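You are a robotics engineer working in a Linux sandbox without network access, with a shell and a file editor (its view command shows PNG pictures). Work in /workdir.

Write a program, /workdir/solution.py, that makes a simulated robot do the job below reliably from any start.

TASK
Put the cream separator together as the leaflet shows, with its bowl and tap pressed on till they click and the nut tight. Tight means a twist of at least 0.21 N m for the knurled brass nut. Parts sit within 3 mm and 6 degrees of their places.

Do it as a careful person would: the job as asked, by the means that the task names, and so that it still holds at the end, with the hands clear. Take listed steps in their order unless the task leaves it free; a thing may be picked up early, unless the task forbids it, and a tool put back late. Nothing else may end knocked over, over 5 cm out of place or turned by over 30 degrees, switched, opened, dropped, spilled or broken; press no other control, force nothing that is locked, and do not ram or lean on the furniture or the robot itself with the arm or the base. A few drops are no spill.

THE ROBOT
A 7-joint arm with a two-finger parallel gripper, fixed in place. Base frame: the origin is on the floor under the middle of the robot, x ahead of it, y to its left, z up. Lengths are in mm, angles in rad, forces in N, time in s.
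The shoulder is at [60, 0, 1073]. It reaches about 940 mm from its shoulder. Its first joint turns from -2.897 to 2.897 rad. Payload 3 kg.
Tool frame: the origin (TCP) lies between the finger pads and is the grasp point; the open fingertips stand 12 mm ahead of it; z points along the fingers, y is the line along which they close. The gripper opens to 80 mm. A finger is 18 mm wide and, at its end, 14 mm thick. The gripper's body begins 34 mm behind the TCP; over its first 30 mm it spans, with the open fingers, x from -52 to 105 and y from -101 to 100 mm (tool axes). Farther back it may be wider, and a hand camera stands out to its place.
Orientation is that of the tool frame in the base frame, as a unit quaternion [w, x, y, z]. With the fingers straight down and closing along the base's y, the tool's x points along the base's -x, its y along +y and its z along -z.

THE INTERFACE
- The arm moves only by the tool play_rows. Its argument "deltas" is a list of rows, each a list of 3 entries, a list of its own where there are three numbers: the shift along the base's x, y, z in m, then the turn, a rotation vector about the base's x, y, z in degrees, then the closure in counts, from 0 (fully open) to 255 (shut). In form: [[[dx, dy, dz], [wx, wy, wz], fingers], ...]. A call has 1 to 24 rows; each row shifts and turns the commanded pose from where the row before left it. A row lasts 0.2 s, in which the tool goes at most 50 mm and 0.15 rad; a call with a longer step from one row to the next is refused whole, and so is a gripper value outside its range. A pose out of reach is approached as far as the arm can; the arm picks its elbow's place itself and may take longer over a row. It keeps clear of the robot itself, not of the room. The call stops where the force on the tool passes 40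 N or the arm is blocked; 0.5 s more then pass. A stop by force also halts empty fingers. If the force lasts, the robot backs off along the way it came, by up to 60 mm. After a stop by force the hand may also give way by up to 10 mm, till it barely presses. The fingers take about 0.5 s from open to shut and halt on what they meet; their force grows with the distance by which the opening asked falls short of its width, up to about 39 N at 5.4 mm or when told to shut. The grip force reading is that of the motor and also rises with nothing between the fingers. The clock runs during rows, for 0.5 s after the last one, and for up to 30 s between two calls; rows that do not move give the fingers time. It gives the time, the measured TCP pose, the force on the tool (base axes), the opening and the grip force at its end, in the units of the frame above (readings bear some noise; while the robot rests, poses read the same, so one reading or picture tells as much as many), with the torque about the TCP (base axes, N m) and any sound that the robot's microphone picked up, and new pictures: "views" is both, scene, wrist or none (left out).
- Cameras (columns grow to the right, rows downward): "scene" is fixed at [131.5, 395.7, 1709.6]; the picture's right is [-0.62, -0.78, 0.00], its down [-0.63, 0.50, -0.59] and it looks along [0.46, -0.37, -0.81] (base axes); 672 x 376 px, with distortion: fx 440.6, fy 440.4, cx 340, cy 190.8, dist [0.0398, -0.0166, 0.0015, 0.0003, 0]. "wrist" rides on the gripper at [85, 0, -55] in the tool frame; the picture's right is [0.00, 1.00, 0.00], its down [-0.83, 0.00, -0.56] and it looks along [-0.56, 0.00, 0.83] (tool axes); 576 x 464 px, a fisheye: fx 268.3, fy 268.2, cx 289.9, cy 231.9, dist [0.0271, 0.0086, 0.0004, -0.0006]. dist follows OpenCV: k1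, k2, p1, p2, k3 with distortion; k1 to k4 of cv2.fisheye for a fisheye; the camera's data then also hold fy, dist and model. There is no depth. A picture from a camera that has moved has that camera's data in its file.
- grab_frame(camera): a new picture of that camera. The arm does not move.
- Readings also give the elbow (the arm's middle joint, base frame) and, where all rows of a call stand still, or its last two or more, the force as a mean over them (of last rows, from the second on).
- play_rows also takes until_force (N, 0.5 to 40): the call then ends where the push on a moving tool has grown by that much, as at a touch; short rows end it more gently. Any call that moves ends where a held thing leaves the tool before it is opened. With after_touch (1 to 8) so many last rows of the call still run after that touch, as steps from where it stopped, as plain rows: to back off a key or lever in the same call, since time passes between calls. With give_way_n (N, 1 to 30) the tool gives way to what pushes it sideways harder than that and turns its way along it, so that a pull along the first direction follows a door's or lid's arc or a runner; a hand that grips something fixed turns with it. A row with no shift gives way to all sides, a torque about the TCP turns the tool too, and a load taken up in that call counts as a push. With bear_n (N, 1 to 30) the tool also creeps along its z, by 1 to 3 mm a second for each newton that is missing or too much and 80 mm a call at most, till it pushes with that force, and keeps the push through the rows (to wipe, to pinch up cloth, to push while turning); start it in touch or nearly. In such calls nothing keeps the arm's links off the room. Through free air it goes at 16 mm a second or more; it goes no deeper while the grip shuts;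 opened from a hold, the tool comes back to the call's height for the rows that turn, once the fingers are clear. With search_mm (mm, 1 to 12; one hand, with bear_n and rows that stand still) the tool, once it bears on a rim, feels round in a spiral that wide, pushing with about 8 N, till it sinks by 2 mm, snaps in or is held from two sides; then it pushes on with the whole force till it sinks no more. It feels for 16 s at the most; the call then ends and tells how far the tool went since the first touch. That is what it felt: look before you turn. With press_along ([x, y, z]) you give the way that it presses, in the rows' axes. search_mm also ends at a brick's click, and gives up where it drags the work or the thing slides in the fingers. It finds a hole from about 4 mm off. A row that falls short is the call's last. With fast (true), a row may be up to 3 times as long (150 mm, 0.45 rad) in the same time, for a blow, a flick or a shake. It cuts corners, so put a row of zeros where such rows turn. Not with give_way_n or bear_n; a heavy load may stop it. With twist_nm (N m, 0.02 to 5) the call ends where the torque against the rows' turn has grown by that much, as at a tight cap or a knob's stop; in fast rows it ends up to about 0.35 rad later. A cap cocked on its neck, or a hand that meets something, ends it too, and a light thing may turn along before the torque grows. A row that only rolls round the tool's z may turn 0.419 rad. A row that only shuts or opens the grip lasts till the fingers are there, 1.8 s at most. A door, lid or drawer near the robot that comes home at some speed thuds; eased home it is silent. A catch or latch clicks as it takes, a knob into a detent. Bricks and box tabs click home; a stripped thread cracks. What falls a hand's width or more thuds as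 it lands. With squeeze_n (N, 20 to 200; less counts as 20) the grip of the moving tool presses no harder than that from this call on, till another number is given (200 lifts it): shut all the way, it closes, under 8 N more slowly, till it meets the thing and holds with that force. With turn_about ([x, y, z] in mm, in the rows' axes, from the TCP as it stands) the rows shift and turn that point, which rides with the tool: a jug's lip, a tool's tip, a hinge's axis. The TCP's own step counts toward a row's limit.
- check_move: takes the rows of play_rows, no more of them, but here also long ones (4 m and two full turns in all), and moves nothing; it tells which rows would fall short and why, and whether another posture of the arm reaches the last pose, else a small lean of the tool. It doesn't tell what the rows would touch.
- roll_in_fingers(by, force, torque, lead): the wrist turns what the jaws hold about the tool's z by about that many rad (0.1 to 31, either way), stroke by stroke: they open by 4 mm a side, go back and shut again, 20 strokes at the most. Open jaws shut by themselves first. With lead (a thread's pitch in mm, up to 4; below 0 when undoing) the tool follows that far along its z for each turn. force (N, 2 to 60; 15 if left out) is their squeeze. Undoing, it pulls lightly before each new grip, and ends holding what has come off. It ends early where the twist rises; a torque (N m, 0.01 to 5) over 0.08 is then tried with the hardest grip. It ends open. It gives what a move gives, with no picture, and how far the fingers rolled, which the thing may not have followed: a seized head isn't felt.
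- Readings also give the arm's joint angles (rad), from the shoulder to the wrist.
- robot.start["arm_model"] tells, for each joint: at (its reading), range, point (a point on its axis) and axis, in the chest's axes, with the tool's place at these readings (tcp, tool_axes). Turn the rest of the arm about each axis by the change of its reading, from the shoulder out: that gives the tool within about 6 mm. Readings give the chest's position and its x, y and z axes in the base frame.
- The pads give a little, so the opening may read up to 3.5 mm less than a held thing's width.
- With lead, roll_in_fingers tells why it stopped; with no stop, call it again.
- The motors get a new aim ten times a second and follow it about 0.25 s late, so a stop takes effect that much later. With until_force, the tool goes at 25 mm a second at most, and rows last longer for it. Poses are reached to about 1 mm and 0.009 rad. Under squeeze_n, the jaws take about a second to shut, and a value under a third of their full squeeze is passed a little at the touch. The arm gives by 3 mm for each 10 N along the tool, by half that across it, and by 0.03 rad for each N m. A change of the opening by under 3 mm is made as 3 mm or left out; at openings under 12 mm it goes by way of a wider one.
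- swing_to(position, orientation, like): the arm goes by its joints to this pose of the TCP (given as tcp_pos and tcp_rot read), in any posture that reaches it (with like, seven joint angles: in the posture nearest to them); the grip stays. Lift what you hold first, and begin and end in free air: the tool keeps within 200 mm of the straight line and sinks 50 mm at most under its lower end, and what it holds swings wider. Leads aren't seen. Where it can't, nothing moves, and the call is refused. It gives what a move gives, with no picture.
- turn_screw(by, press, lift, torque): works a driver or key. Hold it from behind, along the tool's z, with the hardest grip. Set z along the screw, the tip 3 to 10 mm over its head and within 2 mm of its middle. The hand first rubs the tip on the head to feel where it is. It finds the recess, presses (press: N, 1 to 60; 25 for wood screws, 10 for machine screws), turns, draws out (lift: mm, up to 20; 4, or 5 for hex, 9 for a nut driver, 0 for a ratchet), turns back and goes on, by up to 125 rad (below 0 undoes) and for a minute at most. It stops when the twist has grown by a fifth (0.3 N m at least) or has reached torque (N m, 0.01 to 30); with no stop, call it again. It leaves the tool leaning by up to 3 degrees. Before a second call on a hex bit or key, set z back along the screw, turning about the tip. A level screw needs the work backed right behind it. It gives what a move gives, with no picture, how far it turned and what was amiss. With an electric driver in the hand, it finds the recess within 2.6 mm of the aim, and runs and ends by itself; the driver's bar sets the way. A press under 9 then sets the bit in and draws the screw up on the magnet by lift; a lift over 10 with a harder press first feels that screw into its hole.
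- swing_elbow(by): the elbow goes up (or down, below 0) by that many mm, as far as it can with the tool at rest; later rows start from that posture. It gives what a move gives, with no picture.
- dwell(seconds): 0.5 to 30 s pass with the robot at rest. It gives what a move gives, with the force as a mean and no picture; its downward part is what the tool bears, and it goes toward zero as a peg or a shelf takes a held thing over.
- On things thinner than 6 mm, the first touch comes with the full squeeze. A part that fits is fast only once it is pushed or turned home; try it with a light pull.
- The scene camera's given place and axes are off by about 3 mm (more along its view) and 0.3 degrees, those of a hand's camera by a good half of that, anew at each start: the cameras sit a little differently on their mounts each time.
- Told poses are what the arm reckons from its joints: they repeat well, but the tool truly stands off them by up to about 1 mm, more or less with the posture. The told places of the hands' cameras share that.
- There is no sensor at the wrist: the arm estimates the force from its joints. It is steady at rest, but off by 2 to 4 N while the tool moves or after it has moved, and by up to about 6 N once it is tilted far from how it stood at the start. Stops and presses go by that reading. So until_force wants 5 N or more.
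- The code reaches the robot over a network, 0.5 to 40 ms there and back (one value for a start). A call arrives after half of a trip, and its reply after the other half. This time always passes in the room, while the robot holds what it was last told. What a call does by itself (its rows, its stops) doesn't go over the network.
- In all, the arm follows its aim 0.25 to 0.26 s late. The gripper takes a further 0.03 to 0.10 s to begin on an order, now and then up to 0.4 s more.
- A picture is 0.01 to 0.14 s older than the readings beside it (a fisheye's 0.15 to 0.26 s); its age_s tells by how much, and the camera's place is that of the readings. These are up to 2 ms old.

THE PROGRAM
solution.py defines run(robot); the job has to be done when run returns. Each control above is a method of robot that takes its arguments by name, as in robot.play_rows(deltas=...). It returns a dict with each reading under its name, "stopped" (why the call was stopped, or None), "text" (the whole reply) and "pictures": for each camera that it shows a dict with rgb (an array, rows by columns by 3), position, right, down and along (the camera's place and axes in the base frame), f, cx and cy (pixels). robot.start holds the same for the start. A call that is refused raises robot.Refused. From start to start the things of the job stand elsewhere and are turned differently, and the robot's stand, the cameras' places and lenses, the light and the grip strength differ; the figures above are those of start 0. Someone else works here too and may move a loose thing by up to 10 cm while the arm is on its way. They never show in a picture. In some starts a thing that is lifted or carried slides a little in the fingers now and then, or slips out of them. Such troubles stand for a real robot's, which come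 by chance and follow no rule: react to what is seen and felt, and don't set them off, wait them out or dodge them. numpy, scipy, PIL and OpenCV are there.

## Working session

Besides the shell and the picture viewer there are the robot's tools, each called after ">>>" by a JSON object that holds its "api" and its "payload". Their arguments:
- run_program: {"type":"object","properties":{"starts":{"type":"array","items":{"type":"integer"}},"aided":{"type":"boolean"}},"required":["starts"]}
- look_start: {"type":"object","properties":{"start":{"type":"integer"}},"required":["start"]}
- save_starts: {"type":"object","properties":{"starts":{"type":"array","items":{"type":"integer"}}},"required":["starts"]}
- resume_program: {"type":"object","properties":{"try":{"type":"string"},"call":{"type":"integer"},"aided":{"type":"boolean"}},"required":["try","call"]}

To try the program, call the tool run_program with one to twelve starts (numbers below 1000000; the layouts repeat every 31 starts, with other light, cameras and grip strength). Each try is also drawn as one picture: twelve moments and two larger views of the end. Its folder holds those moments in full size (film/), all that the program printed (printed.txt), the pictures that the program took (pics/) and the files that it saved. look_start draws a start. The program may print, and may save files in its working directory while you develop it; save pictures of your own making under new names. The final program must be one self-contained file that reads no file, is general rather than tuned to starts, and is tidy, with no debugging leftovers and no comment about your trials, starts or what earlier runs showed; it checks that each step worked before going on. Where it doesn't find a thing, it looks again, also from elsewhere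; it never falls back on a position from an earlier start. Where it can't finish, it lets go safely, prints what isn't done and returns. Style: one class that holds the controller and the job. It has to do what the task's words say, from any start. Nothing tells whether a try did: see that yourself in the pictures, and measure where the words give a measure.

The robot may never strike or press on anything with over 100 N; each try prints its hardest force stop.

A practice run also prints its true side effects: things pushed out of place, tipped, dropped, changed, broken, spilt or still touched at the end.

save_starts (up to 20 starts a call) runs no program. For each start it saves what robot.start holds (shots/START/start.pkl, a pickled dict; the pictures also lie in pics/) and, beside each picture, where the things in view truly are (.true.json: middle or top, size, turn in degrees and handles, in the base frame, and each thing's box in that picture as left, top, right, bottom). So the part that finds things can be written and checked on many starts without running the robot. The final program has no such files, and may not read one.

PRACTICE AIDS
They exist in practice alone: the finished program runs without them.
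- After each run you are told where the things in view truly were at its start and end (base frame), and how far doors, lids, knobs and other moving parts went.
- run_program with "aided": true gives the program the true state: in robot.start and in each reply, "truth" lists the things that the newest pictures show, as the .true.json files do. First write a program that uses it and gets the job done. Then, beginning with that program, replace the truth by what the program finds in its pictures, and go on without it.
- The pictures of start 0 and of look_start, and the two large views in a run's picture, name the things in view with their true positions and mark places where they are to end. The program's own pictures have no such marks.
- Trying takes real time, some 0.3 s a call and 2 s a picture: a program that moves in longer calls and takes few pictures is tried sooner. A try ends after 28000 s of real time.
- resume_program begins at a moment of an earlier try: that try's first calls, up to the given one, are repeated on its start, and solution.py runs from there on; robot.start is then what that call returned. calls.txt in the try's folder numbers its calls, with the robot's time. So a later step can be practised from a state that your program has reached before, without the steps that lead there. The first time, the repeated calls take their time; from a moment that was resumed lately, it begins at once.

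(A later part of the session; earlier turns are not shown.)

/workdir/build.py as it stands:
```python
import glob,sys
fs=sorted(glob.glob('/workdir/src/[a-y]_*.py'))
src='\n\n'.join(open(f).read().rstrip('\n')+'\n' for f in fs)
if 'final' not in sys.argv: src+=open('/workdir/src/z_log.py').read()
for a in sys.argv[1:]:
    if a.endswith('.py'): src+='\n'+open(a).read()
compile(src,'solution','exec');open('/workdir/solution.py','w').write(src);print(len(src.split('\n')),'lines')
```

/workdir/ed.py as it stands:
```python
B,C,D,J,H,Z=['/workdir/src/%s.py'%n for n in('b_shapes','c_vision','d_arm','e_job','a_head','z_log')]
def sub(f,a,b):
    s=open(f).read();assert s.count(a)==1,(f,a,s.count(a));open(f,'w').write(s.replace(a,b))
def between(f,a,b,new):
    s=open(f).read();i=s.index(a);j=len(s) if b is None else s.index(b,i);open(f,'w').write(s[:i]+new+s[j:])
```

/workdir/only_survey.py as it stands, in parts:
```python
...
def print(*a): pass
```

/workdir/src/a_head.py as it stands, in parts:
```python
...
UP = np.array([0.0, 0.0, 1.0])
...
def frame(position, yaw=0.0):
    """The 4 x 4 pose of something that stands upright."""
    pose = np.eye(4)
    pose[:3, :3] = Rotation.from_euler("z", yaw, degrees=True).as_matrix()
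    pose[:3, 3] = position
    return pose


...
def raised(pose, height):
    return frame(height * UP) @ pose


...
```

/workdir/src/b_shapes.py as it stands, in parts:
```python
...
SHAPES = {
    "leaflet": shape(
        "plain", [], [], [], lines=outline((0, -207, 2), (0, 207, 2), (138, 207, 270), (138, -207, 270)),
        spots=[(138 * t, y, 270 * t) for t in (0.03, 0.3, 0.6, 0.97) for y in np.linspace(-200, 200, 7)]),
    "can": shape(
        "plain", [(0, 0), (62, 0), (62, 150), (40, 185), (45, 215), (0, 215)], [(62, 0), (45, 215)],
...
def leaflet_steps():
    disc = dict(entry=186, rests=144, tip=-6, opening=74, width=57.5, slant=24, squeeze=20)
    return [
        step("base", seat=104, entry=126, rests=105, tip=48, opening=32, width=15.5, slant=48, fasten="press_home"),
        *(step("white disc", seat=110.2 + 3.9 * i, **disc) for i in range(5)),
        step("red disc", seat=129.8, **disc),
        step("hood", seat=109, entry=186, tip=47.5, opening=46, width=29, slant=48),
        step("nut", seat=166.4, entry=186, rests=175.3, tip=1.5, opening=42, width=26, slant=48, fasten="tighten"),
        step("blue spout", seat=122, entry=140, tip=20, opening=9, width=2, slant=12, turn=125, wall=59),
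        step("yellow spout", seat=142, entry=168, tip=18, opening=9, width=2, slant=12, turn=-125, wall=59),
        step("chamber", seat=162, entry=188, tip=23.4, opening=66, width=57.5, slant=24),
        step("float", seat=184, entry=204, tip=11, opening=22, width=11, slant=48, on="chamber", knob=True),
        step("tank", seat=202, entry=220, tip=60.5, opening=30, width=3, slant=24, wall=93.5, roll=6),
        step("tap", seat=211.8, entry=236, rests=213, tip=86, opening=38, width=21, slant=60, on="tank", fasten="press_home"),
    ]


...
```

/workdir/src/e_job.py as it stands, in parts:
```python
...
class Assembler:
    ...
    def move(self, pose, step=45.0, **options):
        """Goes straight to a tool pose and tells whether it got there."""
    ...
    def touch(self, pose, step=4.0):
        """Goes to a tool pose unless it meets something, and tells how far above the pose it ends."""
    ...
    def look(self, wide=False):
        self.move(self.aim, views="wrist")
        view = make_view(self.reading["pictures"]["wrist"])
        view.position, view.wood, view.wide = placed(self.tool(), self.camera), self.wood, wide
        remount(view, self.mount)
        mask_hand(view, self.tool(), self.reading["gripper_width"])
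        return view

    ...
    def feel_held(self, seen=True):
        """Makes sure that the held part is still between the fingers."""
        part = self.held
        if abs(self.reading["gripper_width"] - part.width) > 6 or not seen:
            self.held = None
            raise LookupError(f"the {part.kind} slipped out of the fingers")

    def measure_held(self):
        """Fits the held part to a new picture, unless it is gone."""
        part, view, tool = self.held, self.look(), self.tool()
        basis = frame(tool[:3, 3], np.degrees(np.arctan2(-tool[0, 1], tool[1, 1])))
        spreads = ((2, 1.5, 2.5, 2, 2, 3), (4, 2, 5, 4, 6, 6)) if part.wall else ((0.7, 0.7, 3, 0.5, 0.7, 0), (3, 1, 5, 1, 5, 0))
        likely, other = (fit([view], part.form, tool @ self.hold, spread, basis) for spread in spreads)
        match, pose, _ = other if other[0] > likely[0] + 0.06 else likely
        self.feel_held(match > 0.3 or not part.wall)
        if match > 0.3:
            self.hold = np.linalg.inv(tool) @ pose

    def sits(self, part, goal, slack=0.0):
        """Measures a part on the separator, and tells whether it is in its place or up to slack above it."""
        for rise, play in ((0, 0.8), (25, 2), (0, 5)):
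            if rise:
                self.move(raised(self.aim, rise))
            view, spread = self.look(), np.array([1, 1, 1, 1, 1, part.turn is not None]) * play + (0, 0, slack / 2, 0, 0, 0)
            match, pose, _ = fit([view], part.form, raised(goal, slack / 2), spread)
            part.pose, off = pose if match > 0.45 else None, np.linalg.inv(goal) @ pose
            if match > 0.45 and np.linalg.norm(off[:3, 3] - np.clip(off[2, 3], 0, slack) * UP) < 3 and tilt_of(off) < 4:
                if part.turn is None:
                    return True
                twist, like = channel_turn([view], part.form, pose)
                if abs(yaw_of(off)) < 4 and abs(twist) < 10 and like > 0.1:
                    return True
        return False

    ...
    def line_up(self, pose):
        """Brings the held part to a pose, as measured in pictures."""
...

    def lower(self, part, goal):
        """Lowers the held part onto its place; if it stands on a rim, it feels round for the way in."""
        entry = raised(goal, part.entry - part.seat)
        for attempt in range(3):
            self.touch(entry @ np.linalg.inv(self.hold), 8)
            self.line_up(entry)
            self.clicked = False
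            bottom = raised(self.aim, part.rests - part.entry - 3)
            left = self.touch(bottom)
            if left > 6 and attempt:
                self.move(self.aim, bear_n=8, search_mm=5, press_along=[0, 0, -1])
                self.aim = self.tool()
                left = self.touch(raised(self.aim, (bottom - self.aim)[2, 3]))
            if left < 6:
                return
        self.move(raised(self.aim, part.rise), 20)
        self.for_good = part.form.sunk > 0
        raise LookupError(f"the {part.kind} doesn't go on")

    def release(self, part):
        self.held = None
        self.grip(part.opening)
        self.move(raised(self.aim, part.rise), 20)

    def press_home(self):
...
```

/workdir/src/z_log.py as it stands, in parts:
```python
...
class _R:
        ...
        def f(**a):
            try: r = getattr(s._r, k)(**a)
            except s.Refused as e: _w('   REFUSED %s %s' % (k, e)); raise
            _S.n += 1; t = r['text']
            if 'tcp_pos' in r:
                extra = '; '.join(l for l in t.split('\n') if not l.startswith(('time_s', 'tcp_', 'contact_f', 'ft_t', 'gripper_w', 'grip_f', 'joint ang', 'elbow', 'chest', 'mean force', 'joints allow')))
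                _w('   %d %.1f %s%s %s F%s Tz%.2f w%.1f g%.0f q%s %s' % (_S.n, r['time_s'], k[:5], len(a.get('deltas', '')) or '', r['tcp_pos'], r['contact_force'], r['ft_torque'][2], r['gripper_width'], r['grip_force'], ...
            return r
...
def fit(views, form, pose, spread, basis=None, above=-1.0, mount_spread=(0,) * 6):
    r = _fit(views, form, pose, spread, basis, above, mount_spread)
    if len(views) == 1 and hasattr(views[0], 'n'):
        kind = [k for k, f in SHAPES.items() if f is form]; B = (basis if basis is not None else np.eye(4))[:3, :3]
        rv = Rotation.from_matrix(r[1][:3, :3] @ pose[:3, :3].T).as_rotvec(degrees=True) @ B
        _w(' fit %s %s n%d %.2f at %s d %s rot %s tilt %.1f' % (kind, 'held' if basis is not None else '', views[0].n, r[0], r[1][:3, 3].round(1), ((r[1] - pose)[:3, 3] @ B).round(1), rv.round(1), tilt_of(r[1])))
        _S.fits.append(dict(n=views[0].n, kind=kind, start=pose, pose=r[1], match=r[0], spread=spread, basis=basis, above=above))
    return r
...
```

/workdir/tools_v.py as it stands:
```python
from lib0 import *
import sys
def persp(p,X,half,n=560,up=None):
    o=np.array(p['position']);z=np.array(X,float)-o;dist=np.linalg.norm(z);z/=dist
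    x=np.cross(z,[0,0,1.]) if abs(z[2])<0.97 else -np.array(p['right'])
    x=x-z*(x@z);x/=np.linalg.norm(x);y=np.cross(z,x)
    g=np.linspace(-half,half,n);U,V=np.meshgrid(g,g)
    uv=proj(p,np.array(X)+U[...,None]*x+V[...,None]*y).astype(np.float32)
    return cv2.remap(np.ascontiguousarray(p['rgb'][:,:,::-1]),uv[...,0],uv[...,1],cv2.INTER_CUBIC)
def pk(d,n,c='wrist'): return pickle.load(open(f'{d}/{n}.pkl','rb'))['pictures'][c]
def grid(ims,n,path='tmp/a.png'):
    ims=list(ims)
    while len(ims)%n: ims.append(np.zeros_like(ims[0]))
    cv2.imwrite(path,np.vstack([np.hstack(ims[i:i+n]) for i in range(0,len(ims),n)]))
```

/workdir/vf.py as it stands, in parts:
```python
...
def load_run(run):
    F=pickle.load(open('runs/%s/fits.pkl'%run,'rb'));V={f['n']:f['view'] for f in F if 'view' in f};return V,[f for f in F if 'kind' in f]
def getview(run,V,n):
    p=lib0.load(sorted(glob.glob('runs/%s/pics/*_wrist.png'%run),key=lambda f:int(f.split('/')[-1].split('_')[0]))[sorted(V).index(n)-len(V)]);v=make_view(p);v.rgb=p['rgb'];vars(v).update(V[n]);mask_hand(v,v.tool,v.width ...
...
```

```bash
cd /workdir && sed -n '/^install tank/,$p' runs/020_start23/log.txt | cut -c1-220 | head -120; cat dev.py | head -40
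```

```text
install tank
 grasp tank cost 6 tilt 6 q [0.24, 1.16, 0.0, 0.93, -0.03, 0.96, -1.32]
pick tank
   338 693.0 play_1 [622.6, 411.0, 988.8] F[1.8, -0.8, -1.1] Tz-0.09 w29.6 g0 q[0.61, 0.53, 0.03, 1.52, -0.02, 1.09, -0.41] 
 grasp tank cost 6 tilt 6 q [0.24, 1.16, 0.0, 0.93, -0.03, 0.96, -1.32]
   339 694.2 play_1 [622.5, 410.9, 1018.3] F[1.7, -1.6, 0.5] Tz-0.01 w29.6 g0 q[0.61, 0.51, 0.03, 1.49, -0.02, 1.15, -0.41] 
   340 696.3 swing [839.0, 182.6, 1018.9] F[1.6, 0.4, -0.5] Tz-0.06 w29.6 g0 q[0.21, 0.9, 0.04, 0.85, -0.06, 1.29, -1.31] 
   341 697.8 play_4 [845.2, 184.6, 878.3] F[0.2, 0.7, 0.1] Tz0.06 w29.6 g0 q[0.21, 1.04, 0.05, 0.96, -0.07, 1.04, -1.3] 
   342 698.5 play_1 [845.1, 184.6, 878.2] F[0.6, 0.7, 0.7] Tz0.05 w29.6 g0 q[0.21, 1.04, 0.05, 0.96, -0.07, 1.04, -1.3] 
 fit ['tank']  n342 0.89 at [937.1 184.7 740. ] d [-1.5  0.3  0. ] rot [0. 0. 0.] tilt 0.0
take tank
   343 699.4 play_1 [843.9, 185.1, 878.0] F[0.4, -0.4, -1.6] Tz-0.03 w29.6 g0 q[0.21, 1.04, 0.05, 0.97, -0.07, 1.03, -1.3] 
   344 702.7 play_14 [843.7, 184.9, 812.1] F[1.3, -0.4, -0.3] Tz0.05 w29.6 g0 q[0.21, 1.15, 0.05, 0.94, -0.08, 0.96, -1.3] 
   345 703.6 play_1 [843.8, 185.3, 812.6] F[-0.2, 1.6, -1.2] Tz0.13 w4.4 g44 q[0.21, 1.14, 0.05, 0.95, -0.08, 0.95, -1.3] 
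   346 706.1 play_4 [843.8, 185.4, 878.4] F[0.4, 0.9, -3.3] Tz-0.03 w3.6 g43 q[0.24, 1.04, 0.0, 0.96, -0.04, 1.04, -1.32] 
   347 706.8 play_1 [843.9, 185.4, 878.5] F[0.4, 0.8, -3.2] Tz-0.03 w3.6 g44 q[0.24, 1.04, 0.0, 0.96, -0.04, 1.04, -1.32] 
 fit ['tank'] held n347 0.15 at [938.1 190.6 810.1] d [ 6.3 -1.3  4.7] rot [-1.8  0.3  3.5] tilt 1.6
 fit ['tank'] held n347 0.42 at [925.9 173.6 794.2] d [-10.7  10.9 -11.2] rot [ 8.3  5.4 -1.9] tilt 10.3
seat tank
   348 709.0 play_5 [825.2, 182.2, 1069.9] F[1.6, 1.2, -3.6] Tz-0.07 w3.6 g44 q[0.23, 0.82, 0.02, 0.86, -0.04, 1.36, -1.32] 
   349 711.5 swing [529.5, 428.6, 1069.7] F[1.0, -0.9, -4.2] Tz-0.04 w3.6 g44 q[0.66, 0.16, 0.12, 1.94, -0.22, 0.83, -0.52] 
   350 712.2 play_1 [530.2, 428.7, 1040.0] F[1.6, -0.7, -2.9] Tz-0.05 w3.6 g44 q[0.73, 0.19, 0.04, 1.98, -0.22, 0.76, -0.52] 
lower tank
   351 713.9 play_1 [530.0, 428.6, 1032.1] F[-0.4, -0.4, -1.3] Tz0.12 w3.6 g44 q[0.73, 0.2, 0.04, 1.99, -0.23, 0.74, -0.51] 
   352 714.6 play_1 [529.9, 428.6, 1032.0] F[-0.4, -0.3, -1.4] Tz0.14 w3.6 g44 q[0.73, 0.2, 0.04, 1.99, -0.23, 0.74, -0.51] 
 fit ['tank'] held n352 0.54 at [621.  407.5 959. ] d [-3.7  0.8 -1.5] rot [-0.5  1.3 -1.2] tilt 1.6
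 fit ['tank'] held n352 0.58 at [625.8 403.2 951.8] d [-7.2 -4.6 -8.7] rot [-5.5 -1.6 -5.1] tilt 5.7
   353 715.5 play_1 [530.7, 427.7, 1032.7] F[2.1, 1.1, -4.4] Tz-0.07 w3.4 g44 q[0.71, 0.19, 0.05, 2.0, -0.18, 0.71, -0.56] 
   354 716.3 play_1 [530.8, 427.8, 1032.9] F[2.3, 0.8, -4.6] Tz-0.09 w3.4 g44 q[0.71, 0.19, 0.04, 2.0, -0.19, 0.71, -0.56] 
 fit ['tank'] held n354 0.54 at [622.  409.6 958.3] d [-1.1 -0.5 -0.3] rot [-0.6  0.6 -0.2] tilt 0.5
 fit ['tank'] held n354 0.59 at [626.4 408.8 952.3] d [-1.3 -4.9 -6.3] rot [-4.  -1.6 -1.9] tilt 4.3
   355 717.2 play_1 [531.4, 428.7, 1035.4] F[0.5, -0.5, -3.1] Tz-0.02 w3.4 g44 q[0.71, 0.19, 0.05, 1.99, -0.17, 0.72, -0.58] 
   356 719.1 play_6 [531.0, 428.8, 1023.7] F[-0.9, 0.3, 0.1] Tz-0.07 w3.4 g44 q[0.71, 0.2, 0.04, 2.02, -0.21, 0.68, -0.55] stopped in row 6: touch
   357 720.3 play_3 [531.0, 429.2, 1022.9] F[0.7, 1.9, 2.4] Tz0.09 w3.4 g45 q[0.71, 0.2, 0.05, 2.01, -0.19, 0.68, -0.56] stopped in row 3: touch
   358 721.5 play_2 [531.5, 427.4, 1034.3] F[1.5, 1.0, -4.6] Tz-0.05 w3.4 g44 q[0.69, 0.19, 0.06, 1.99, -0.14, 0.73, -0.6] 
   359 722.2 play_1 [531.5, 427.5, 1034.5] F[1.4, 0.7, -4.6] Tz-0.07 w3.4 g44 q[0.69, 0.19, 0.06, 1.99, -0.14, 0.73, -0.6] 
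 fit ['tank'] held n359 0.52 at [620.1 408.7 956. ] d [-1.6 -0.1 -0.8] rot [-0.   0.  -0.8] tilt 1.5
 fit ['tank'] held n359 0.56 at [619.8 408.5 956.4] d [-1.8  0.2 -0.4] rot [ 0.1  0.4 -0.7] tilt 1.6
   360 723.1 play_1 [530.8, 428.3, 1035.4] F[0.8, -0.2, -3.7] Tz-0.08 w3.4 g44 q[0.7, 0.18, 0.06, 2.0, -0.17, 0.71, -0.59] 
   361 723.8 play_1 [530.9, 428.4, 1035.5] F[0.7, 0.0, -3.6] Tz-0.08 w3.4 g44 q[0.7, 0.18, 0.06, 2.0, -0.17, 0.71, -0.59] 
 fit ['tank'] held n361 0.57 at [620.9 404.  957.9] d [-6.8 -0.  -1.4] rot [-0.6 -0.7 -4.1] tilt 1.0
 fit ['tank'] held n361 0.81 at [631.1 409.  950.7] d [-0.5 -9.5 -8.6] rot [-4.6 -2.6 -1.6] tilt 5.4
   362 724.8 play_1 [529.7, 430.7, 1052.1] F[1.7, 0.9, -3.9] Tz-0.11 w3.4 g44 q[0.68, 0.2, 0.08, 1.9, -0.1, 0.88, -0.67] 
   363 725.5 play_1 [529.7, 430.8, 1052.1] F[1.6, 0.7, -3.7] Tz-0.11 w3.4 g44 q[0.68, 0.2, 0.08, 1.9, -0.1, 0.87, -0.67] 
 fit ['tank'] held n363 0.80 at [622.8 411.  959.3] d [ 0.5  0.1 -0.6] rot [ 0.3 -0.2  0.1] tilt 0.2
 fit ['tank'] held n363 0.80 at [622.9 411.  959.2] d [ 0.5  0.1 -0.6] rot [ 0.3 -0.3  0.2] tilt 0.2
   364 726.5 play_1 [528.2, 430.7, 1053.1] F[1.5, -0.2, -4.5] Tz0.00 w3.4 g44 q[0.68, 0.2, 0.08, 1.91, -0.1, 0.88, -0.68] 
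   365 728.1 play_6 [528.1, 431.1, 1040.4] F[2.1, 0.0, -2.5] Tz0.02 w3.4 g45 q[0.68, 0.21, 0.08, 1.92, -0.11, 0.85, -0.67] stopped in row 6: touch
   366 729.2 play_2 [527.8, 431.1, 1039.7] F[1.3, 0.3, -3.1] Tz-0.10 w3.4 g44 q[0.69, 0.21, 0.08, 1.93, -0.12, 0.83, -0.66] stopped in row 2: touch
   367 735.7 play_1 [528.4, 428.1, 1017.6] F[0.8, -1.5, -2.4] Tz0.03 w3.2 g44 q[0.73, 0.19, 0.04, 2.05, -0.34, 0.63, -0.48] the tool went since the first touch: [1.1, -3.1, -21.9]; stopped in row 1: it sank and bears aga
   368 737.1 play_4 [528.6, 428.6, 1032.2] F[0.5, -0.6, -4.6] Tz-0.07 w3.2 g44 q[0.72, 0.18, 0.04, 2.04, -0.31, 0.66, -0.51] 
release tank
   369 738.1 play_1 [528.9, 428.8, 1032.7] F[1.3, -1.3, -0.8] Tz0.00 w30.2 g0 q[0.72, 0.18, 0.04, 2.03, -0.31, 0.66, -0.51] 
   370 739.4 play_4 [528.5, 428.2, 1098.9] F[0.4, -1.3, -0.3] Tz-0.15 w30.2 g0 q[0.72, 0.1, 0.06, 1.96, -0.26, 0.81, -0.56] 
   371 740.1 play_1 [528.4, 428.3, 1098.5] F[0.5, -1.4, -0.2] Tz-0.14 w30.2 g0 q[0.72, 0.1, 0.06, 1.96, -0.26, 0.81, -0.56] 
 fit ['tank']  n371 0.22 at [621.8 409.6 941.8] d [-0.2 -1.4 -0.2] rot [ 1.2 -1.1 -0. ] tilt 1.6
   372 741.0 play_1 [528.5, 428.3, 1123.7] F[0.4, -1.6, -1.1] Tz-0.10 w30.2 g0 q[0.71, 0.08, 0.07, 1.92, -0.25, 0.87, -0.58] 
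   373 741.8 play_1 [528.5, 428.4, 1123.6] F[0.4, -1.5, -0.9] Tz-0.09 w30.2 g0 q[0.71, 0.08, 0.07, 1.92, -0.25, 0.87, -0.58] 
 fit ['tank']  n373 0.89 at [632.9 412.3 945.9] d [10.8  1.3  3.9] rot [ 2.9 -7.5 -0. ] tilt 8.0
   374 742.6 play_1 [528.5, 428.4, 1123.6] F[0.5, -1.5, -0.9] Tz-0.09 w30.2 g0 q[0.71, 0.08, 0.07, 1.92, -0.25, 0.87, -0.58] 
 fit ['tank']  n374 0.89 at [632.9 412.3 945.8] d [10.8  1.3  3.8] rot [ 2.9 -7.6 -0. ] tilt 8.1
!! seat: LookupError("the tank doesn't sit as it should")
   375 743.7 play_1 [528.7, 428.3, 1153.1] F[2.9, 1.6, -0.6] Tz-0.15 w30.2 g0 q[0.71, 0.07, 0.07, 1.86, -0.24, 0.94, -0.6] 
   376 744.4 play_1 [528.6, 428.4, 1153.0] F[2.9, 1.6, -0.7] Tz-0.14 w30.2 g0 q[0.71, 0.07, 0.07, 1.86, -0.24, 0.94, -0.6] 
mend tank
   377 745.6 play_3 [528.5, 429.9, 1099.4] F[0.8, 0.5, -0.7] Tz-0.04 w30.2 g0 q[0.68, 0.16, 0.08, 1.84, -0.08, 0.98, -0.7] 
   378 746.3 play_1 [528.6, 429.9, 1099.5] F[0.9, 0.6, -1.2] Tz-0.02 w30.2 g0 q[0.68, 0.16, 0.08, 1.84, -0.08, 0.98, -0.7] 
 fit ['tank']  n378 0.22 at [622.3 409.8 942.2] d [ 0.3 -1.2  0.2] rot [ 1.2 -0.8 -0. ] tilt 1.4
   379 747.3 play_1 [528.5, 430.1, 1124.8] F[1.6, 0.7, -1.3] Tz-0.02 w30.2 g0 q[0.68, 0.14, 0.08, 1.79, -0.08, 1.04, -0.7] 
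   380 748.1 play_1 [528.5, 430.1, 1124.4] F[1.7, 0.7, -1.4] Tz-0.02 w30.2 g0 q[0.68, 0.14, 0.08, 1.79, -0.08, 1.04, -0.7] 
 fit ['tank']  n380 0.83 at [633.3 412.6 945.8] d [11.3  1.5  3.8] rot [ 2.4 -6.6 -0. ] tilt 7.0
   381 749.0 play_1 [528.5, 430.1, 1124.4] F[1.6, 0.7, -1.4] Tz-0.02 w30.2 g0 q[0.68, 0.14, 0.08, 1.79, -0.08, 1.04, -0.7] 
 fit ['tank']  n381 0.92 at [633.  412.3 945.8] d [10.9  1.2  3.8] rot [ 2.9 -7.6 -0. ] tilt 8.1
take tank
   382 750.0 play_2 [528.2, 426.9, 1091.6] F[-0.5, 0.4, -0.7] Tz-0.02 w30.2 g0 q[0.68, 0.1, 0.08, 1.98, -0.17, 0.77, -0.63] 
   383 753.5 play_14 [528.7, 426.9, 1025.9] F[1.5, -0.2, -0.9] Tz0.08 w30.2 g0 q[0.68, 0.18, 0.08, 2.06, -0.2, 0.62, -0.6] 
   384 754.4 play_1 [528.6, 426.7, 1025.6] F[1.9, -0.6, -0.8] Tz0.04 w3.4 g44 q[0.68, 0.18, 0.08, 2.06, -0.2, 0.62, -0.6] 
   385 755.9 play_4 [528.2, 427.0, 1091.0] F[0.9, -0.2, -4.1] Tz-0.06 w3.6 g44 q[0.67, 0.1, 0.09, 1.98, -0.17, 0.77, -0.63] 
   386 756.6 play_1 [528.0, 427.2, 1090.9] F[0.5, -0.2, -4.0] Tz-0.08 w3.6 g44 q[0.67, 0.1, 0.09, 1.98, -0.17, 0.77, -0.63] 
 fit ['tank'] held n386 0.78 at [ 632.5  413.6 1009.4] d [ 1.1  0.2 -2. ] rot [ 0.9 -0.1  0.6] tilt 7.5
 fit ['tank'] held n386 0.79 at [ 632.2  413.5 1009.5] d [ 1.   0.4 -2. ] rot [ 0.7 -0.3  0.3] tilt 7.8
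seat tank
   387 758.1 swing [533.1, 446.6, 1089.8] F[1.4, -0.6, -4.8] Tz-0.04 w3.6 g45 q[0.7, 0.22, 0.09, 1.78, -0.14, 0.99, -0.45] 
   388 759.0 play_1 [533.3, 446.5, 1060.2] F[1.5, -0.2, -5.0] Tz-0.05 w3.6 g44 q[0.75, 0.24, 0.03, 1.83, -0.13, 0.92, -0.45] 
lower tank
   389 760.6 play_1 [533.4, 447.0, 1052.9] F[2.4, -1.0, -4.4] Tz0.02 w3.6 g44 q[0.75, 0.24, 0.03, 1.84, -0.14, 0.9, -0.45] 
   390 761.4 play_1 [533.4, 446.9, 1052.8] F[2.4, -1.1, -4.3] Tz0.01 w3.6 g44 q[0.75, 0.24, 0.03, 1.84, -0.14, 0.9, -0.45] 
 fit ['tank'] held n390 0.83 at [622.2 411.6 960.1] d [-0.2  0.5 -0.3] rot [ 0.  -0.3 -0.3] tilt 0.4
 fit ['tank'] held n390 0.83 at [622.2 411.6 960.1] d [-0.2  0.5 -0.3] rot [ 0.  -0.3 -0.4] tilt 0.4
   391 762.3 play_1 [533.2, 447.5, 1052.7] F[1.8, 0.7, -3.8] Tz0.08 w3.6 g44 q[0.75, 0.25, 0.03, 1.83, -0.14, 0.92, -0.45] 
   392 764.0 play_6 [533.4, 447.2, 1040.3] F[-0.1, 1.3, -1.4] Tz0.01 w3.4 g44 q[0.75, 0.26, 0.03, 1.84, -0.14, 0.89, -0.44] stopped in row 6: touch
   393 765.2 play_3 [533.4, 447.2, 1040.1] F[1.5, 0.1, -2.6] Tz-0.04 w3.4 g44 q[0.75, 0.26, 0.04, 1.84, -0.14, 0.89, -0.44] stopped in row 3: touch
   394 766.3 play_2 [533.6, 446.6, 1051.7] F[1.1, -0.5, -5.0] Tz-0.07 w3.4 g44 q[0.74, 0.25, 0.04, 1.83, -0.14, 0.92, -0.45] 
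   395 767.0 play_1 [533.5, 446.6, 1051.6] F[1.2, -0.5, -4.9] Tz-0.07 w3.4 g44 q[0.74, 0.25, 0.04, 1.83, -0.14, 0.92, -0.45] 
 fit ['tank'] held n395 0.83 at [622.4 409.8 959.6] d [-0.3 -0.7  0.7] rot [-0.5  0.3  0.1] tilt 0.6
 fit ['tank'] held n395 0.83 at [622.4 409.8 959.6] d [-0.3 -0.7  0.7] rot [-0.5  0.3  0.1] tilt 0.6
   396 768.0 play_1 [533.5, 446.5, 1052.7] F[0.5, 0.1, -3.7] Tz-0.08 w3.4 g44 q[0.74, 0.25, 0.04, 1.83, -0.13, 0.91, -0.45] 
   397 769.8 play_6 [533.3, 447.4, 1040.5] F[1.6, -0.7, -2.2] Tz0.05 w3.4 g44 q[0.74, 0.26, 0.04, 1.85, -0.13, 0.88, -0.45] stopped in row 6: touch
   398 770.9 play_2 [533.8, 447.2, 1040.3] F[0.9, 1.3, -2.9] Tz-0.11 w3.4 g44 q[0.74, 0.26, 0.04, 1.85, -0.13, 0.88, -0.46] stopped in row 2: touch
   399 775.9 play_1 [535.0, 449.1, 1034.0] F[0.9, -1.2, -2.9] Tz-0.04 w3.2 g44 q[0.74, 0.27, 0.04, 1.85, -0.16, 0.87, -0.44] the tool went since the first touch: [1.6, 1.7, -6.3]; stopped in row 1: it sank and bears agai
   400 776.7 play_1 [534.9, 449.1, 1033.9] F[0.7, -1.4, -1.8] Tz-0.05 w3.2 g44 q[0.74, 0.27, 0.04, 1.85, -0.16, 0.87, -0.44] 
release tank
   401 777.6 play_1 [534.9, 449.0, 1032.4] F[1.2, 0.0, -1.3] Tz0.01 w30.4 g0 q[0.74, 0.27, 0.04, 1.85, -0.15, 0.87, -0.44] 
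   402 778.9 play_4 [533.8, 449.3, 1098.2] F[0.6, -2.1, 0.7] Tz0.10 w30.4 g0 q[0.73, 0.22, 0.05, 1.76, -0.14, 1.02, -0.46] 
   403 779.7 play_1 [533.9, 449.3, 1098.2] F[0.6, -2.2, 1.0] Tz0.10 w30.4 g0 q[0.73, 0.22, 0.05, 1.76, -0.14, 1.02, -0.46] 
 fit ['tank']  n403 0.85 at [624.7 410.  942.6] d [ 2.7 -1.   0.6] rot [-0. -0. -0.] tilt 0.0
install tap
pick tap
   404 780.8 play_1 [533.9, 449.3, 1098.2] F[0.5, -2.2, 1.0] Tz0.11 w38.2 g0 q[0.73, 0.22, 0.05, 1.76, -0.14, 1.02, -0.46] 
 grasp tap cost 15 tilt 12 q [1.15, 1.05, 0.0, 1.09, 0.05, 0.8, -0.19]
   405 783.7 swing [383.1, 735.0, 1099.1] F[3.5, 2.3, -2.3] Tz0.08 w38.2 g0 q[1.15, 0.81, -0.01, 0.84, 0.03, 1.29, -0.16] 
   406 785.4 play_5 [387.3, 744.5, 896.7] F[1.9, 2.2, -1.4] Tz0.10 w38.2 g0 q[1.14, 0.96, 0.02, 1.09, 0.02, 0.88, -0.17] 
   407 786.1 play_1 [387.3, 744.4, 896.7] F[1.9, 2.2, -1.3] Tz0.09 w38.2 g0 q[1.14, 0.96, 0.01, 1.09, 0.02, 0.88, -0.17] 
 fit ['tap']  n407 0.73 at [386.2 743.3 740. ] d [-0.9 -0.3  0. ] rot [0. 0. 0.] tilt 0.0
take tap
   408 789.1 play_12 [386.0, 744.1, 839.5] F[1.8, 1.2, -0.5] Tz0.06 w38.2 g0 q[1.16, 1.05, -0.02, 1.08, 0.06, 0.8, -0.18] 
   409 790.0 play_1 [386.4, 743.8, 839.5] F[1.0, -0.1, -0.3] Tz0.14 w21.0 g44 q[1.16, 1.05, -0.01, 1.08, 0.06, 0.8, -0.19] 
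   410 791.2 play_3 [386.3, 743.6, 895.3] F[1.1, 0.5, -2.6] Tz-0.01 w21.0 g44 q[1.16, 0.96, -0.01, 1.1, 0.05, 0.88, -0.18] 
   411 791.9 play_1 [386.4, 744.2, 896.8] F[1.1, 1.3, -2.8] Tz-0.10 w21.0 g44 q[1.16, 0.96, -0.01, 1.1, 0.05, 0.88, -0.18] 
 fit ['tap'] held n411 0.84 at [387.3 744.  797.3] d [ 0.6 -1.1 -0. ] rot [-0.6 -0.3 -0. ] tilt 0.6
import os;os.environ["OMP_NUM_THREADS"]=os.environ["OPENBLAS_NUM_THREADS"]="1"
import pickle,glob,time,sys
import numpy as np, cv2
src=''.join(open(f).read() for f in sorted(glob.glob('/workdir/src/[a-y]_*.py')))
exec(compile(src,'core','exec'),globals())
import lib0
from tools_v import grid
def toolpose(r):
    T=np.eye(4);q=r['tcp_rot'];T[:3,:3]=Rotation.from_quat([q[1],q[2],q[3],q[0]]).as_matrix();T[:3,3]=r['tcp_pos'];return T
def campose(p):
    T=np.eye(4);T[:3,:3]=np.array([p['right'],p['down'],p['along']]).T;T[:3,3]=p['position'];return T
def lv(path,mount=None,cam='wrist',width=80):
    r=pickle.load(open(path,'rb'));p=r['pictures'][cam];v=make_view(p);v.rgb=p['rgb'];v.width=r.get('gripper_width',width)
    if 'tcp_rot' in r: v.tool=toolpose(r)
    else:
        st=lib0.start(int(path.split('_start')[1].split('/')[0])%31);M=np.linalg.inv(toolpose(st))@campose(st['pictures']['wrist']);v.tool=campose(p)@np.linalg.inv(M)
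    v.wood=np.array([.19,.2,4.9])
    if mount is not None: remount(v,mount)
    if cam=='wrist': mask_hand(v,v.tool,v.width)
    return v
def draw(v,items=(),k=2,crop=None,mask=False,size=None):
    im=(255*(v.rgb[:,:,::-1]/255.)**.8).astype(np.uint8)
    if mask: im=(im*(0.5+0.5*v.clear[...,None])+(1-v.clear[...,None])*[0,60,0]).astype(np.uint8)
    o=np.zeros(2)
    if crop is not None:
        c=project(v,np.array(crop[0],float));h=crop[1];o=np.round(c-h);k=size/(2*h)
        im=cv2.warpAffine(im,np.array([[k,0,(0.5-o[0])*k-.5],[0,k,(0.5-o[1])*k-.5]]),(size,size),flags=cv2.INTER_CUBIC)
    else: im=cv2.resize(im,None,fx=k,fy=k,interpolation=cv2.INTER_CUBIC)
    for form,pose in items:
        P,_=edge_points(form,pose,v.position)
        for u in (project(v,P)-o+.5)*k-.5: cv2.circle(im,(int(u[0]*16),int(u[1]*16)),14,(0,255,0),-1,cv2.LINE_AA,4)
    return im
```

```bash
cd /workdir && cat > t_mh.py <<'EOF'
from vf import *
run='020_start23';V,F=load_run(run)
for n in (347,352,354,359,361):
    v=getview(run,V,n);f=[f for f in F if f['n']==n][0];form=SHAPES['tank'];basis=f['basis']
    print('view',n)
    for name,spread in (('wide',(4,2,5,4,6,6)),('wider',(8,3,10,5,8,8))):
        pose=f['start'];out=[]
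        t=time.time()
        for i in range(5):
            m,pose,_=fit([v],form,pose,spread,basis);out.append(round(m,2))
        loc=np.linalg.inv(v.tool)@pose
        print('  ',name,out,loc[:3,3].round(1),loc[:3,2].round(3),round(time.time()-t,1))
    for dz in (0,-8,-16,-24):
        m,pose,_=fit([v],form,raised(f['start'],dz),(4,2,5,4,6,6),basis);m2,pose,_=fit([v],form,pose,(4,2,5,4,6,6),basis)
        loc=np.linalg.inv(v.tool)@pose
        print('   dz',dz,round(m,2),round(m2,2),loc[:3,3].round(1),loc[:3,2].round(3))
    loc=np.linalg.inv(v.tool)@f['start'];print('   start',loc[:3,3].round(1),loc[:3,2].round(3))
EOF
python3 t_mh.py
```

```text
view 347
   wide [np.float64(0.42), np.float64(0.8), np.float64(0.79), np.float64(0.79), np.float64(0.79)] [ 16.9 -79.9 105.1] [-0.06  -0.149 -0.987] 0.4
   wider [np.float64(0.18), np.float64(0.8), np.float64(0.79), np.float64(0.79), np.float64(0.79)] [ 16.9 -79.9 105. ] [-0.061 -0.149 -0.987] 0.4
   dz 0 0.42 0.8 [ 16.9 -79.9 104.8] [-0.062 -0.155 -0.986]
   dz -8 0.79 0.79 [ 16.9 -79.9 105. ] [-0.061 -0.149 -0.987]
   dz -16 0.73 0.79 [ 16.9 -79.8 105. ] [-0.061 -0.149 -0.987]
   dz -24 0.73 0.79 [ 16.8 -80.  104.9] [-0.063 -0.153 -0.986]
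   start [  0.7 -84.9  82.3] [-0.001 -0.109 -0.994]
view 352
   wide [np.float64(0.58), np.float64(0.81), np.float64(0.79), np.float64(0.8), np.float64(0.79)] [ 16.8 -80.1 105.2] [-0.064 -0.153 -0.986] 0.4
   wider [np.float64(0.79), np.float64(0.81), np.float64(0.81), np.float64(0.81), np.float64(0.81)] [ 16.9 -79.9 105.1] [-0.061 -0.149 -0.987] 0.4
   dz 0 0.58 0.81 [ 16.9 -79.9 105. ] [-0.068 -0.148 -0.987]
   dz -8 0.8 0.8 [ 16.8 -80.1 105.2] [-0.063 -0.154 -0.986]
   dz -16 0.78 0.8 [ 16.8 -80.1 105.2] [-0.063 -0.154 -0.986]
   dz -24 0.79 0.8 [ 16.9 -79.9 105.1] [-0.06  -0.15  -0.987]
   start [ 11.3 -72.8  92.4] [-0.092 -0.253 -0.963]
view 354
   wide [np.float64(0.59), np.float64(0.8), np.float64(0.81), np.float64(0.81), np.float64(0.8)] [ 17.2 -80.4 105. ] [-0.067 -0.15  -0.986] 0.4
   wider [np.float64(0.63), np.float64(0.81), np.float64(0.8), np.float64(0.81), np.float64(0.8)] [ 17.3 -80.4 105. ] [-0.064 -0.146 -0.987] 0.4
   dz 0 0.59 0.8 [ 17.4 -80.2 104.8] [-0.065 -0.146 -0.987]
   dz -8 0.8 0.8 [ 17.3 -80.3 105. ] [-0.064 -0.146 -0.987]
   dz -16 0.8 0.8 [ 17.3 -80.3 105. ] [-0.064 -0.146 -0.987]
   dz -24 0.8 0.8 [ 17.3 -80.3 105. ] [-0.064 -0.146 -0.987]
   start [ 15.2 -71.7  93.3] [-0.114 -0.245 -0.963]
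view 359
   wide [np.float64(0.56), np.float64(0.8), np.float64(0.82), np.float64(0.8), np.float64(0.81)] [ 19.9 -79.7 104.5] [-0.085 -0.149 -0.985] 0.4
   wider [np.float64(0.8), np.float64(0.8), np.float64(0.81), np.float64(0.81), np.float64(0.81)] [ 19.9 -79.7 104.5] [-0.085 -0.149 -0.985] 0.4
   dz 0 0.56 0.8 [ 19.8 -79.8 104.4] [-0.087 -0.154 -0.984]
   dz -8 0.81 0.81 [ 19.9 -79.7 104.4] [-0.085 -0.149 -0.985]
   dz -16 0.81 0.81 [ 19.9 -79.7 104.5] [-0.086 -0.148 -0.985]
   dz -24 0.81 0.81 [ 19.9 -79.7 104.5] [-0.086 -0.148 -0.985]
   start [ 16.4 -72.   93.5] [-0.125 -0.235 -0.964]
view 361
   wide [np.float64(0.81), np.float64(0.8), np.float64(0.8), np.float64(0.8), np.float64(0.8)] [ 19.8 -79.3 104.8] [-0.082 -0.153 -0.985] 0.3
   wider [np.float64(0.8), np.float64(0.8), np.float64(0.8), np.float64(0.8), np.float64(0.8)] [ 19.7 -79.3 104.8] [-0.082 -0.154 -0.985] 0.3
   dz 0 0.81 0.8 [ 19.8 -79.3 104.8] [-0.082 -0.153 -0.985]
   dz -8 0.81 0.81 [ 19.6 -79.5 104.9] [-0.084 -0.157 -0.984]
   dz -16 0.81 0.81 [ 19.8 -79.3 104.8] [-0.082 -0.153 -0.985]
   dz -24 0.8 0.81 [ 19.8 -79.3 104.8] [-0.082 -0.153 -0.985]
   start [ 18.  -71.9  94.2] [-0.125 -0.234 -0.964]
```

```bash
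cd /workdir && cat > t_mh2.py <<'EOF'
from vf import *
for run in sorted(os.path.basename(r) for p in sys.argv[1:] for r in glob.glob('runs/%s*'%p)):
    try: V,F=load_run(run)
    except Exception as e: print(run,e);continue
    ns=sorted({f['n'] for f in F if f['basis'] is not None})
    for n in ns:
        fs=[f for f in F if f['n']==n and f['basis'] is not None]
        if len(fs)<2: continue
        a,b=fs[:2];best=b if b['match']>a['match']+.06 else a
        if best['match']>0.68: continue
        v=getview(run,V,n);form=SHAPES[a['kind'][0]];match,pose,guess=best['match'],best['pose'],b['pose']
        for drop in (0,8,0):
            if match>0.68: break
            other,guess,_=fit([v],form,raised(guess,-drop),b['spread'],a['basis'])
            if other>match+.06: match,pose=other,guess
        if match>best['match']: print(run,n,a['kind'][0],'%.2f -> %.2f'%(best['match'],match),(pose-best['pose'])[:3,3].round(1),flush=True)
EOF
time python3 t_mh2.py 018 019 020
```

```text
019_start17 222 nut 0.00 -> 0.08 [ -3.1  -5.1 -11.4]
020_start20 24 float 0.37 -> 0.45 [ 0.1  5.4 -9.6]
020_start23 347 tank 0.42 -> 0.80 [  8.3  -5.6 -11.6]
020_start23 352 tank 0.54 -> 0.81 [10.7 -2.3 -9.3]
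020_start23 354 tank 0.54 -> 0.80 [10.6 -1.2 -9. ]
020_start23 359 tank 0.52 -> 0.80 [ 9.7 -1.9 -8.5]
020_start24 163 hood 0.06 -> 0.13 [-0.8 -2.6  7.1]
020_start24 180 hood 0.06 -> 0.14 [-11.3  -6.8   5.1]
020_start24 306 float 0.24 -> 0.48 [0.8 0.5 6.9]
020_start25 39 base 0.00 -> 0.80 [ -1.1   0.4 -57.7]
real	0m14.365s
user	0m13.988s
sys	0m0.213s
```

```bash
cd /workdir && cat t_st.py; python3 t_st.py 018 019 020 2>&1 | tail -40 | cut -c1-200
```

```text
import re,glob,sys,collections,numpy as np
np.set_printoptions(suppress=True,precision=2,linewidth=200)
H=collections.defaultdict(list);S=collections.defaultdict(list)
for f in sorted(sum([glob.glob('runs/%s_start*/log.txt'%r) for r in sys.argv[1:]],[])):
    best={};prev=''
    for l in open(f):
        m=re.match(r" fit \['(.*?)'\] (held)? n(\d+) ([\d.]+) at \[(.*?)\] d \[(.*?)\] rot \[(.*?)\]",l)
        if l.startswith(('release','pick','find','install','mend','set_aside')): prev=l.split()[0]
        if not m: continue
        d=np.array(m[6].split(),float);r=np.array(m[7].split(),float)
        if m[2]: best[m[1],m[3]]=max(best.get((m[1],m[3]),(0,)),(float(m[4]),f[5:16],m[3],np.linalg.norm(d),np.linalg.norm(r)))
        elif prev=='release': S[m[1]].append((np.hypot(*d[:2]),d[2],float(m[4]),f[5:16],m[3]))
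    for (k,n),v in best.items(): H[k].append(v)
for k,v in H.items():
    v.sort();print('held',k,len(v),np.percentile([x[0] for x in v],[5,25,50]),[(x[0],x[1][2:],x[2]) for x in v[:4]],'maxd %.0f maxr %.0f'%(max(x[3] for x in v),max(x[4] for x in v)))
for k,v in S.items():
    v=sorted(x for x in v if x[2]>.45);print('sits',k,len(v),'off',np.percentile([x[0] for x in v],[50,90,100]),'z',np.percentile([x[1] for x in v],[0,50,100]),'match',np.percentile([x[2] for x in v],[0,50]))
held float 34 [0.38 0.58 0.7 ] [(0.26, '0_start24', '306'), (0.33, '0_start24', '301'), (0.41, '0_start20', '28'), (0.43, '0_start20', '24')] maxd 9 maxr 7
held base 32 [0.35 0.69 0.79] [(0.03, '0_start23', '47'), (0.03, '0_start25', '39'), (0.62, '0_start23', '63'), (0.65, '0_start20', '42')] maxd 12 maxr 7
held white disc 151 [0.65 0.68 0.7 ] [(0.62, '0_start19', '94'), (0.63, '0_start19', '55'), (0.63, '0_start23', '121'), (0.64, '9_start17', '102')] maxd 1 maxr 1
held red disc 31 [0.72 0.74 0.75] [(0.72, '0_start15', '165'), (0.72, '0_start23', '204'), (0.73, '9_start15', '150'), (0.73, '9_start17', '183')] maxd 1 maxr 2
held hood 30 [0.31 0.68 0.73] [(0.06, '0_start24', '163'), (0.06, '0_start24', '180'), (0.62, '9_start18', '163'), (0.65, '0_start19', '171')] maxd 15 maxr 12
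held nut 40 [0.55 0.67 0.73] [(0.0, '9_start17', '222'), (0.03, '0_start25', '214'), (0.58, '0_start21', '189'), (0.61, '0_start19', '210')] maxd 7 maxr 1
held blue spout 28 [0.73 0.78 0.85] [(0.68, '0_start23', '272'), (0.72, '9_start13', '271'), (0.74, '9_start17', '281'), (0.76, '9_start7/', '253')] maxd 5 maxr 6
held yellow spout 31 [0.79 0.81 0.84] [(0.13, '9_start17', '300'), (0.79, '9_start14', '246'), (0.79, '0_start14', '259'), (0.8, '9_start7/', '268')] maxd 18 maxr 11
held chamber 28 [0.68 0.72 0.74] [(0.6, '0_start25', '303'), (0.68, '9_start18', '253'), (0.68, '0_start19', '271'), (0.68, '0_start24', '286')] maxd 1 maxr 0
held tank 27 [0.57 0.67 0.7 ] [(0.42, '0_start23', '347'), (0.56, '0_start23', '359'), (0.58, '0_start23', '352'), (0.59, '0_start23', '354')] maxd 19 maxr 10
held tap 20 [0.76 0.81 0.83] [(0.36, '0_start19', '332'), (0.78, '0_start21', '313'), (0.79, '9_start17', '397'), (0.8, '0_start23', '416')] maxd 8 maxr 1
sits base 14 off [0.83 0.99 1.  ] z [-0.6  0.1  0.3] match [0.8  0.85]
sits white disc 70 off [0.36 0.61 0.81] z [-0.8 -0.   0.7] match [0.5  0.65]
sits red disc 14 off [0.42 0.56 0.58] z [-0.3 -0.   0.2] match [0.65 0.71]
sits hood 14 off [0.36 0.63 0.89] z [-0.1  0.3  0.8] match [0.79 0.81]
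sits nut 13 off [0.28 0.49 0.51] z [-0.3 -0.1  0.1] match [0.67 0.83]
sits blue spout 13 off [0.5  1.06 1.2 ] z [-0.4  0.1  0.5] match [0.76 0.8 ]
sits yellow spout 13 off [0.51 0.96 1.49] z [-0.6  0.1  0.5] match [0.81 0.84]
sits chamber 13 off [0.41 0.86 1.04] z [-0.3 -0.1  0.2] match [0.82 0.88]
sits float 10 off [0.57 0.93 1.  ] z [-0.4  0.1  0.6] match [0.58 0.8 ]
sits tank 12 off [ 1.03 10.08 10.88] z [-0.3   0.15  3.9 ] match [0.76 0.83]
sits tap 10 off [0.28 0.65 0.71] z [-0.4 -0.1  0.1] match [0.67 0.75]
```

```bash
cd /workdir && cp -r src tmp/src_020 && cat > /tmp/e1.py <<'EOF'
import sys;sys.path.insert(0,'/workdir')
from ed import *
sub(B,'entry=204, tip=11, opening=22,','entry=204, tip=12.5, opening=18,')
between(J,'    def measure_held(self):','    def sits(','''    def measure_held(self):
        """Fits the held part to a new picture, unless it is gone; after a poor match it is sought farther off."""
        part, view, tool = self.held, self.look(), self.tool()
        basis, guess = frame(tool[:3, 3], np.degrees(np.arctan2(-tool[0, 1], tool[1, 1]))), tool @ self.hold
        near, far = ((2, 1.5, 2.5, 2, 2, 3), (4, 2, 5, 4, 6, 6)) if part.wall else ((0.7, 0.7, 3, 0.5, 0.7, 0), (3, 1, 5, 1, 5, 0))
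        match, pose, _ = fit([view], part.form, guess, near, basis)
        for drop, least in ((0, 0), (0, 0.6), (8, 0.6), (0, 0.6)):
            other, guess, _ = fit([view], part.form, raised(guess, -drop), far, basis)
            if other > max(match + 0.06, least):
                match, pose = other, guess
            if match > 0.65:
                break
        self.feel_held(match > 0.3 or not part.wall)
        if match > 0.3:
            self.hold = np.linalg.inv(tool) @ pose

''')
sub(J,'slack) * UP) < 3 and','slack) * UP) < 2.4 and')
between(J,'    def lower(self','    def release(','''    def lower(self, part, goal):
        """Lowers the held part onto its place; if it stands on a rim, it feels round for the way in.

        The wide parts nest with some play, so they are brought back to the middle after that.
        """
        entry, bottom = raised(goal, part.entry - part.seat), raised(goal, part.rests - part.seat - 3)
        for attempt in range(3):
            self.touch(entry @ np.linalg.inv(self.hold), 8)
            self.line_up(entry)
            self.clicked = False
            left = self.touch(raised(self.aim, (bottom - entry)[2, 3]))
            if left > 6 and attempt:
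                self.move(self.aim, bear_n=8, search_mm=5, press_along=[0, 0, -1])
                self.aim = self.tool()
                self.measure_held()
                shift = (bottom - self.aim @ self.hold)[:3, 3]
                left = self.touch(frame(shift if part.form.radius > 50 else shift * UP) @ self.aim)
            if left < 6:
                return
        self.move(raised(self.aim, part.rise), 20)
        self.for_good = part.form.sunk > 0
        raise LookupError(f"the {part.kind} doesn't go on")

''')
EOF
python3 /tmp/e1.py && python3 build.py && cat kin.sh && timeout 550 bash kin.sh 20 15 2>&1 | tail -12 | cut -c1-250
```

```text
1338 lines
f=${F:-t_kin.py}; a=("$@"); x=(); y=(); for i in "${!a[@]}"; do if ((i%2)); then y+=("${a[i]}"); else x+=("${a[i]}"); fi; done
python3 $f "${x[@]}" > tmp/k0.txt 2>&1 & python3 $f "${y[@]}" > tmp/k1.txt 2>&1; wait; sort -n tmp/k0.txt tmp/k1.txt | cut -c1-${W:-260}
15 42s arm 0 carry nut | tips 5 pick yellow spout | room 0.05 carry blue spout | motion 60 | *nut@[-36, 95] c69 t24 ->[80, 220] 
20 62s arm -5 pick float | tips 5 pick yellow spout | room 0.03 pick float | motion 51 | *float@[149, 31] c282 t-1 ->[-200, -220] base@[169, 335] c82 t39 *nut@[153, 182] c34 t-24 ->[-20, 240] 
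```

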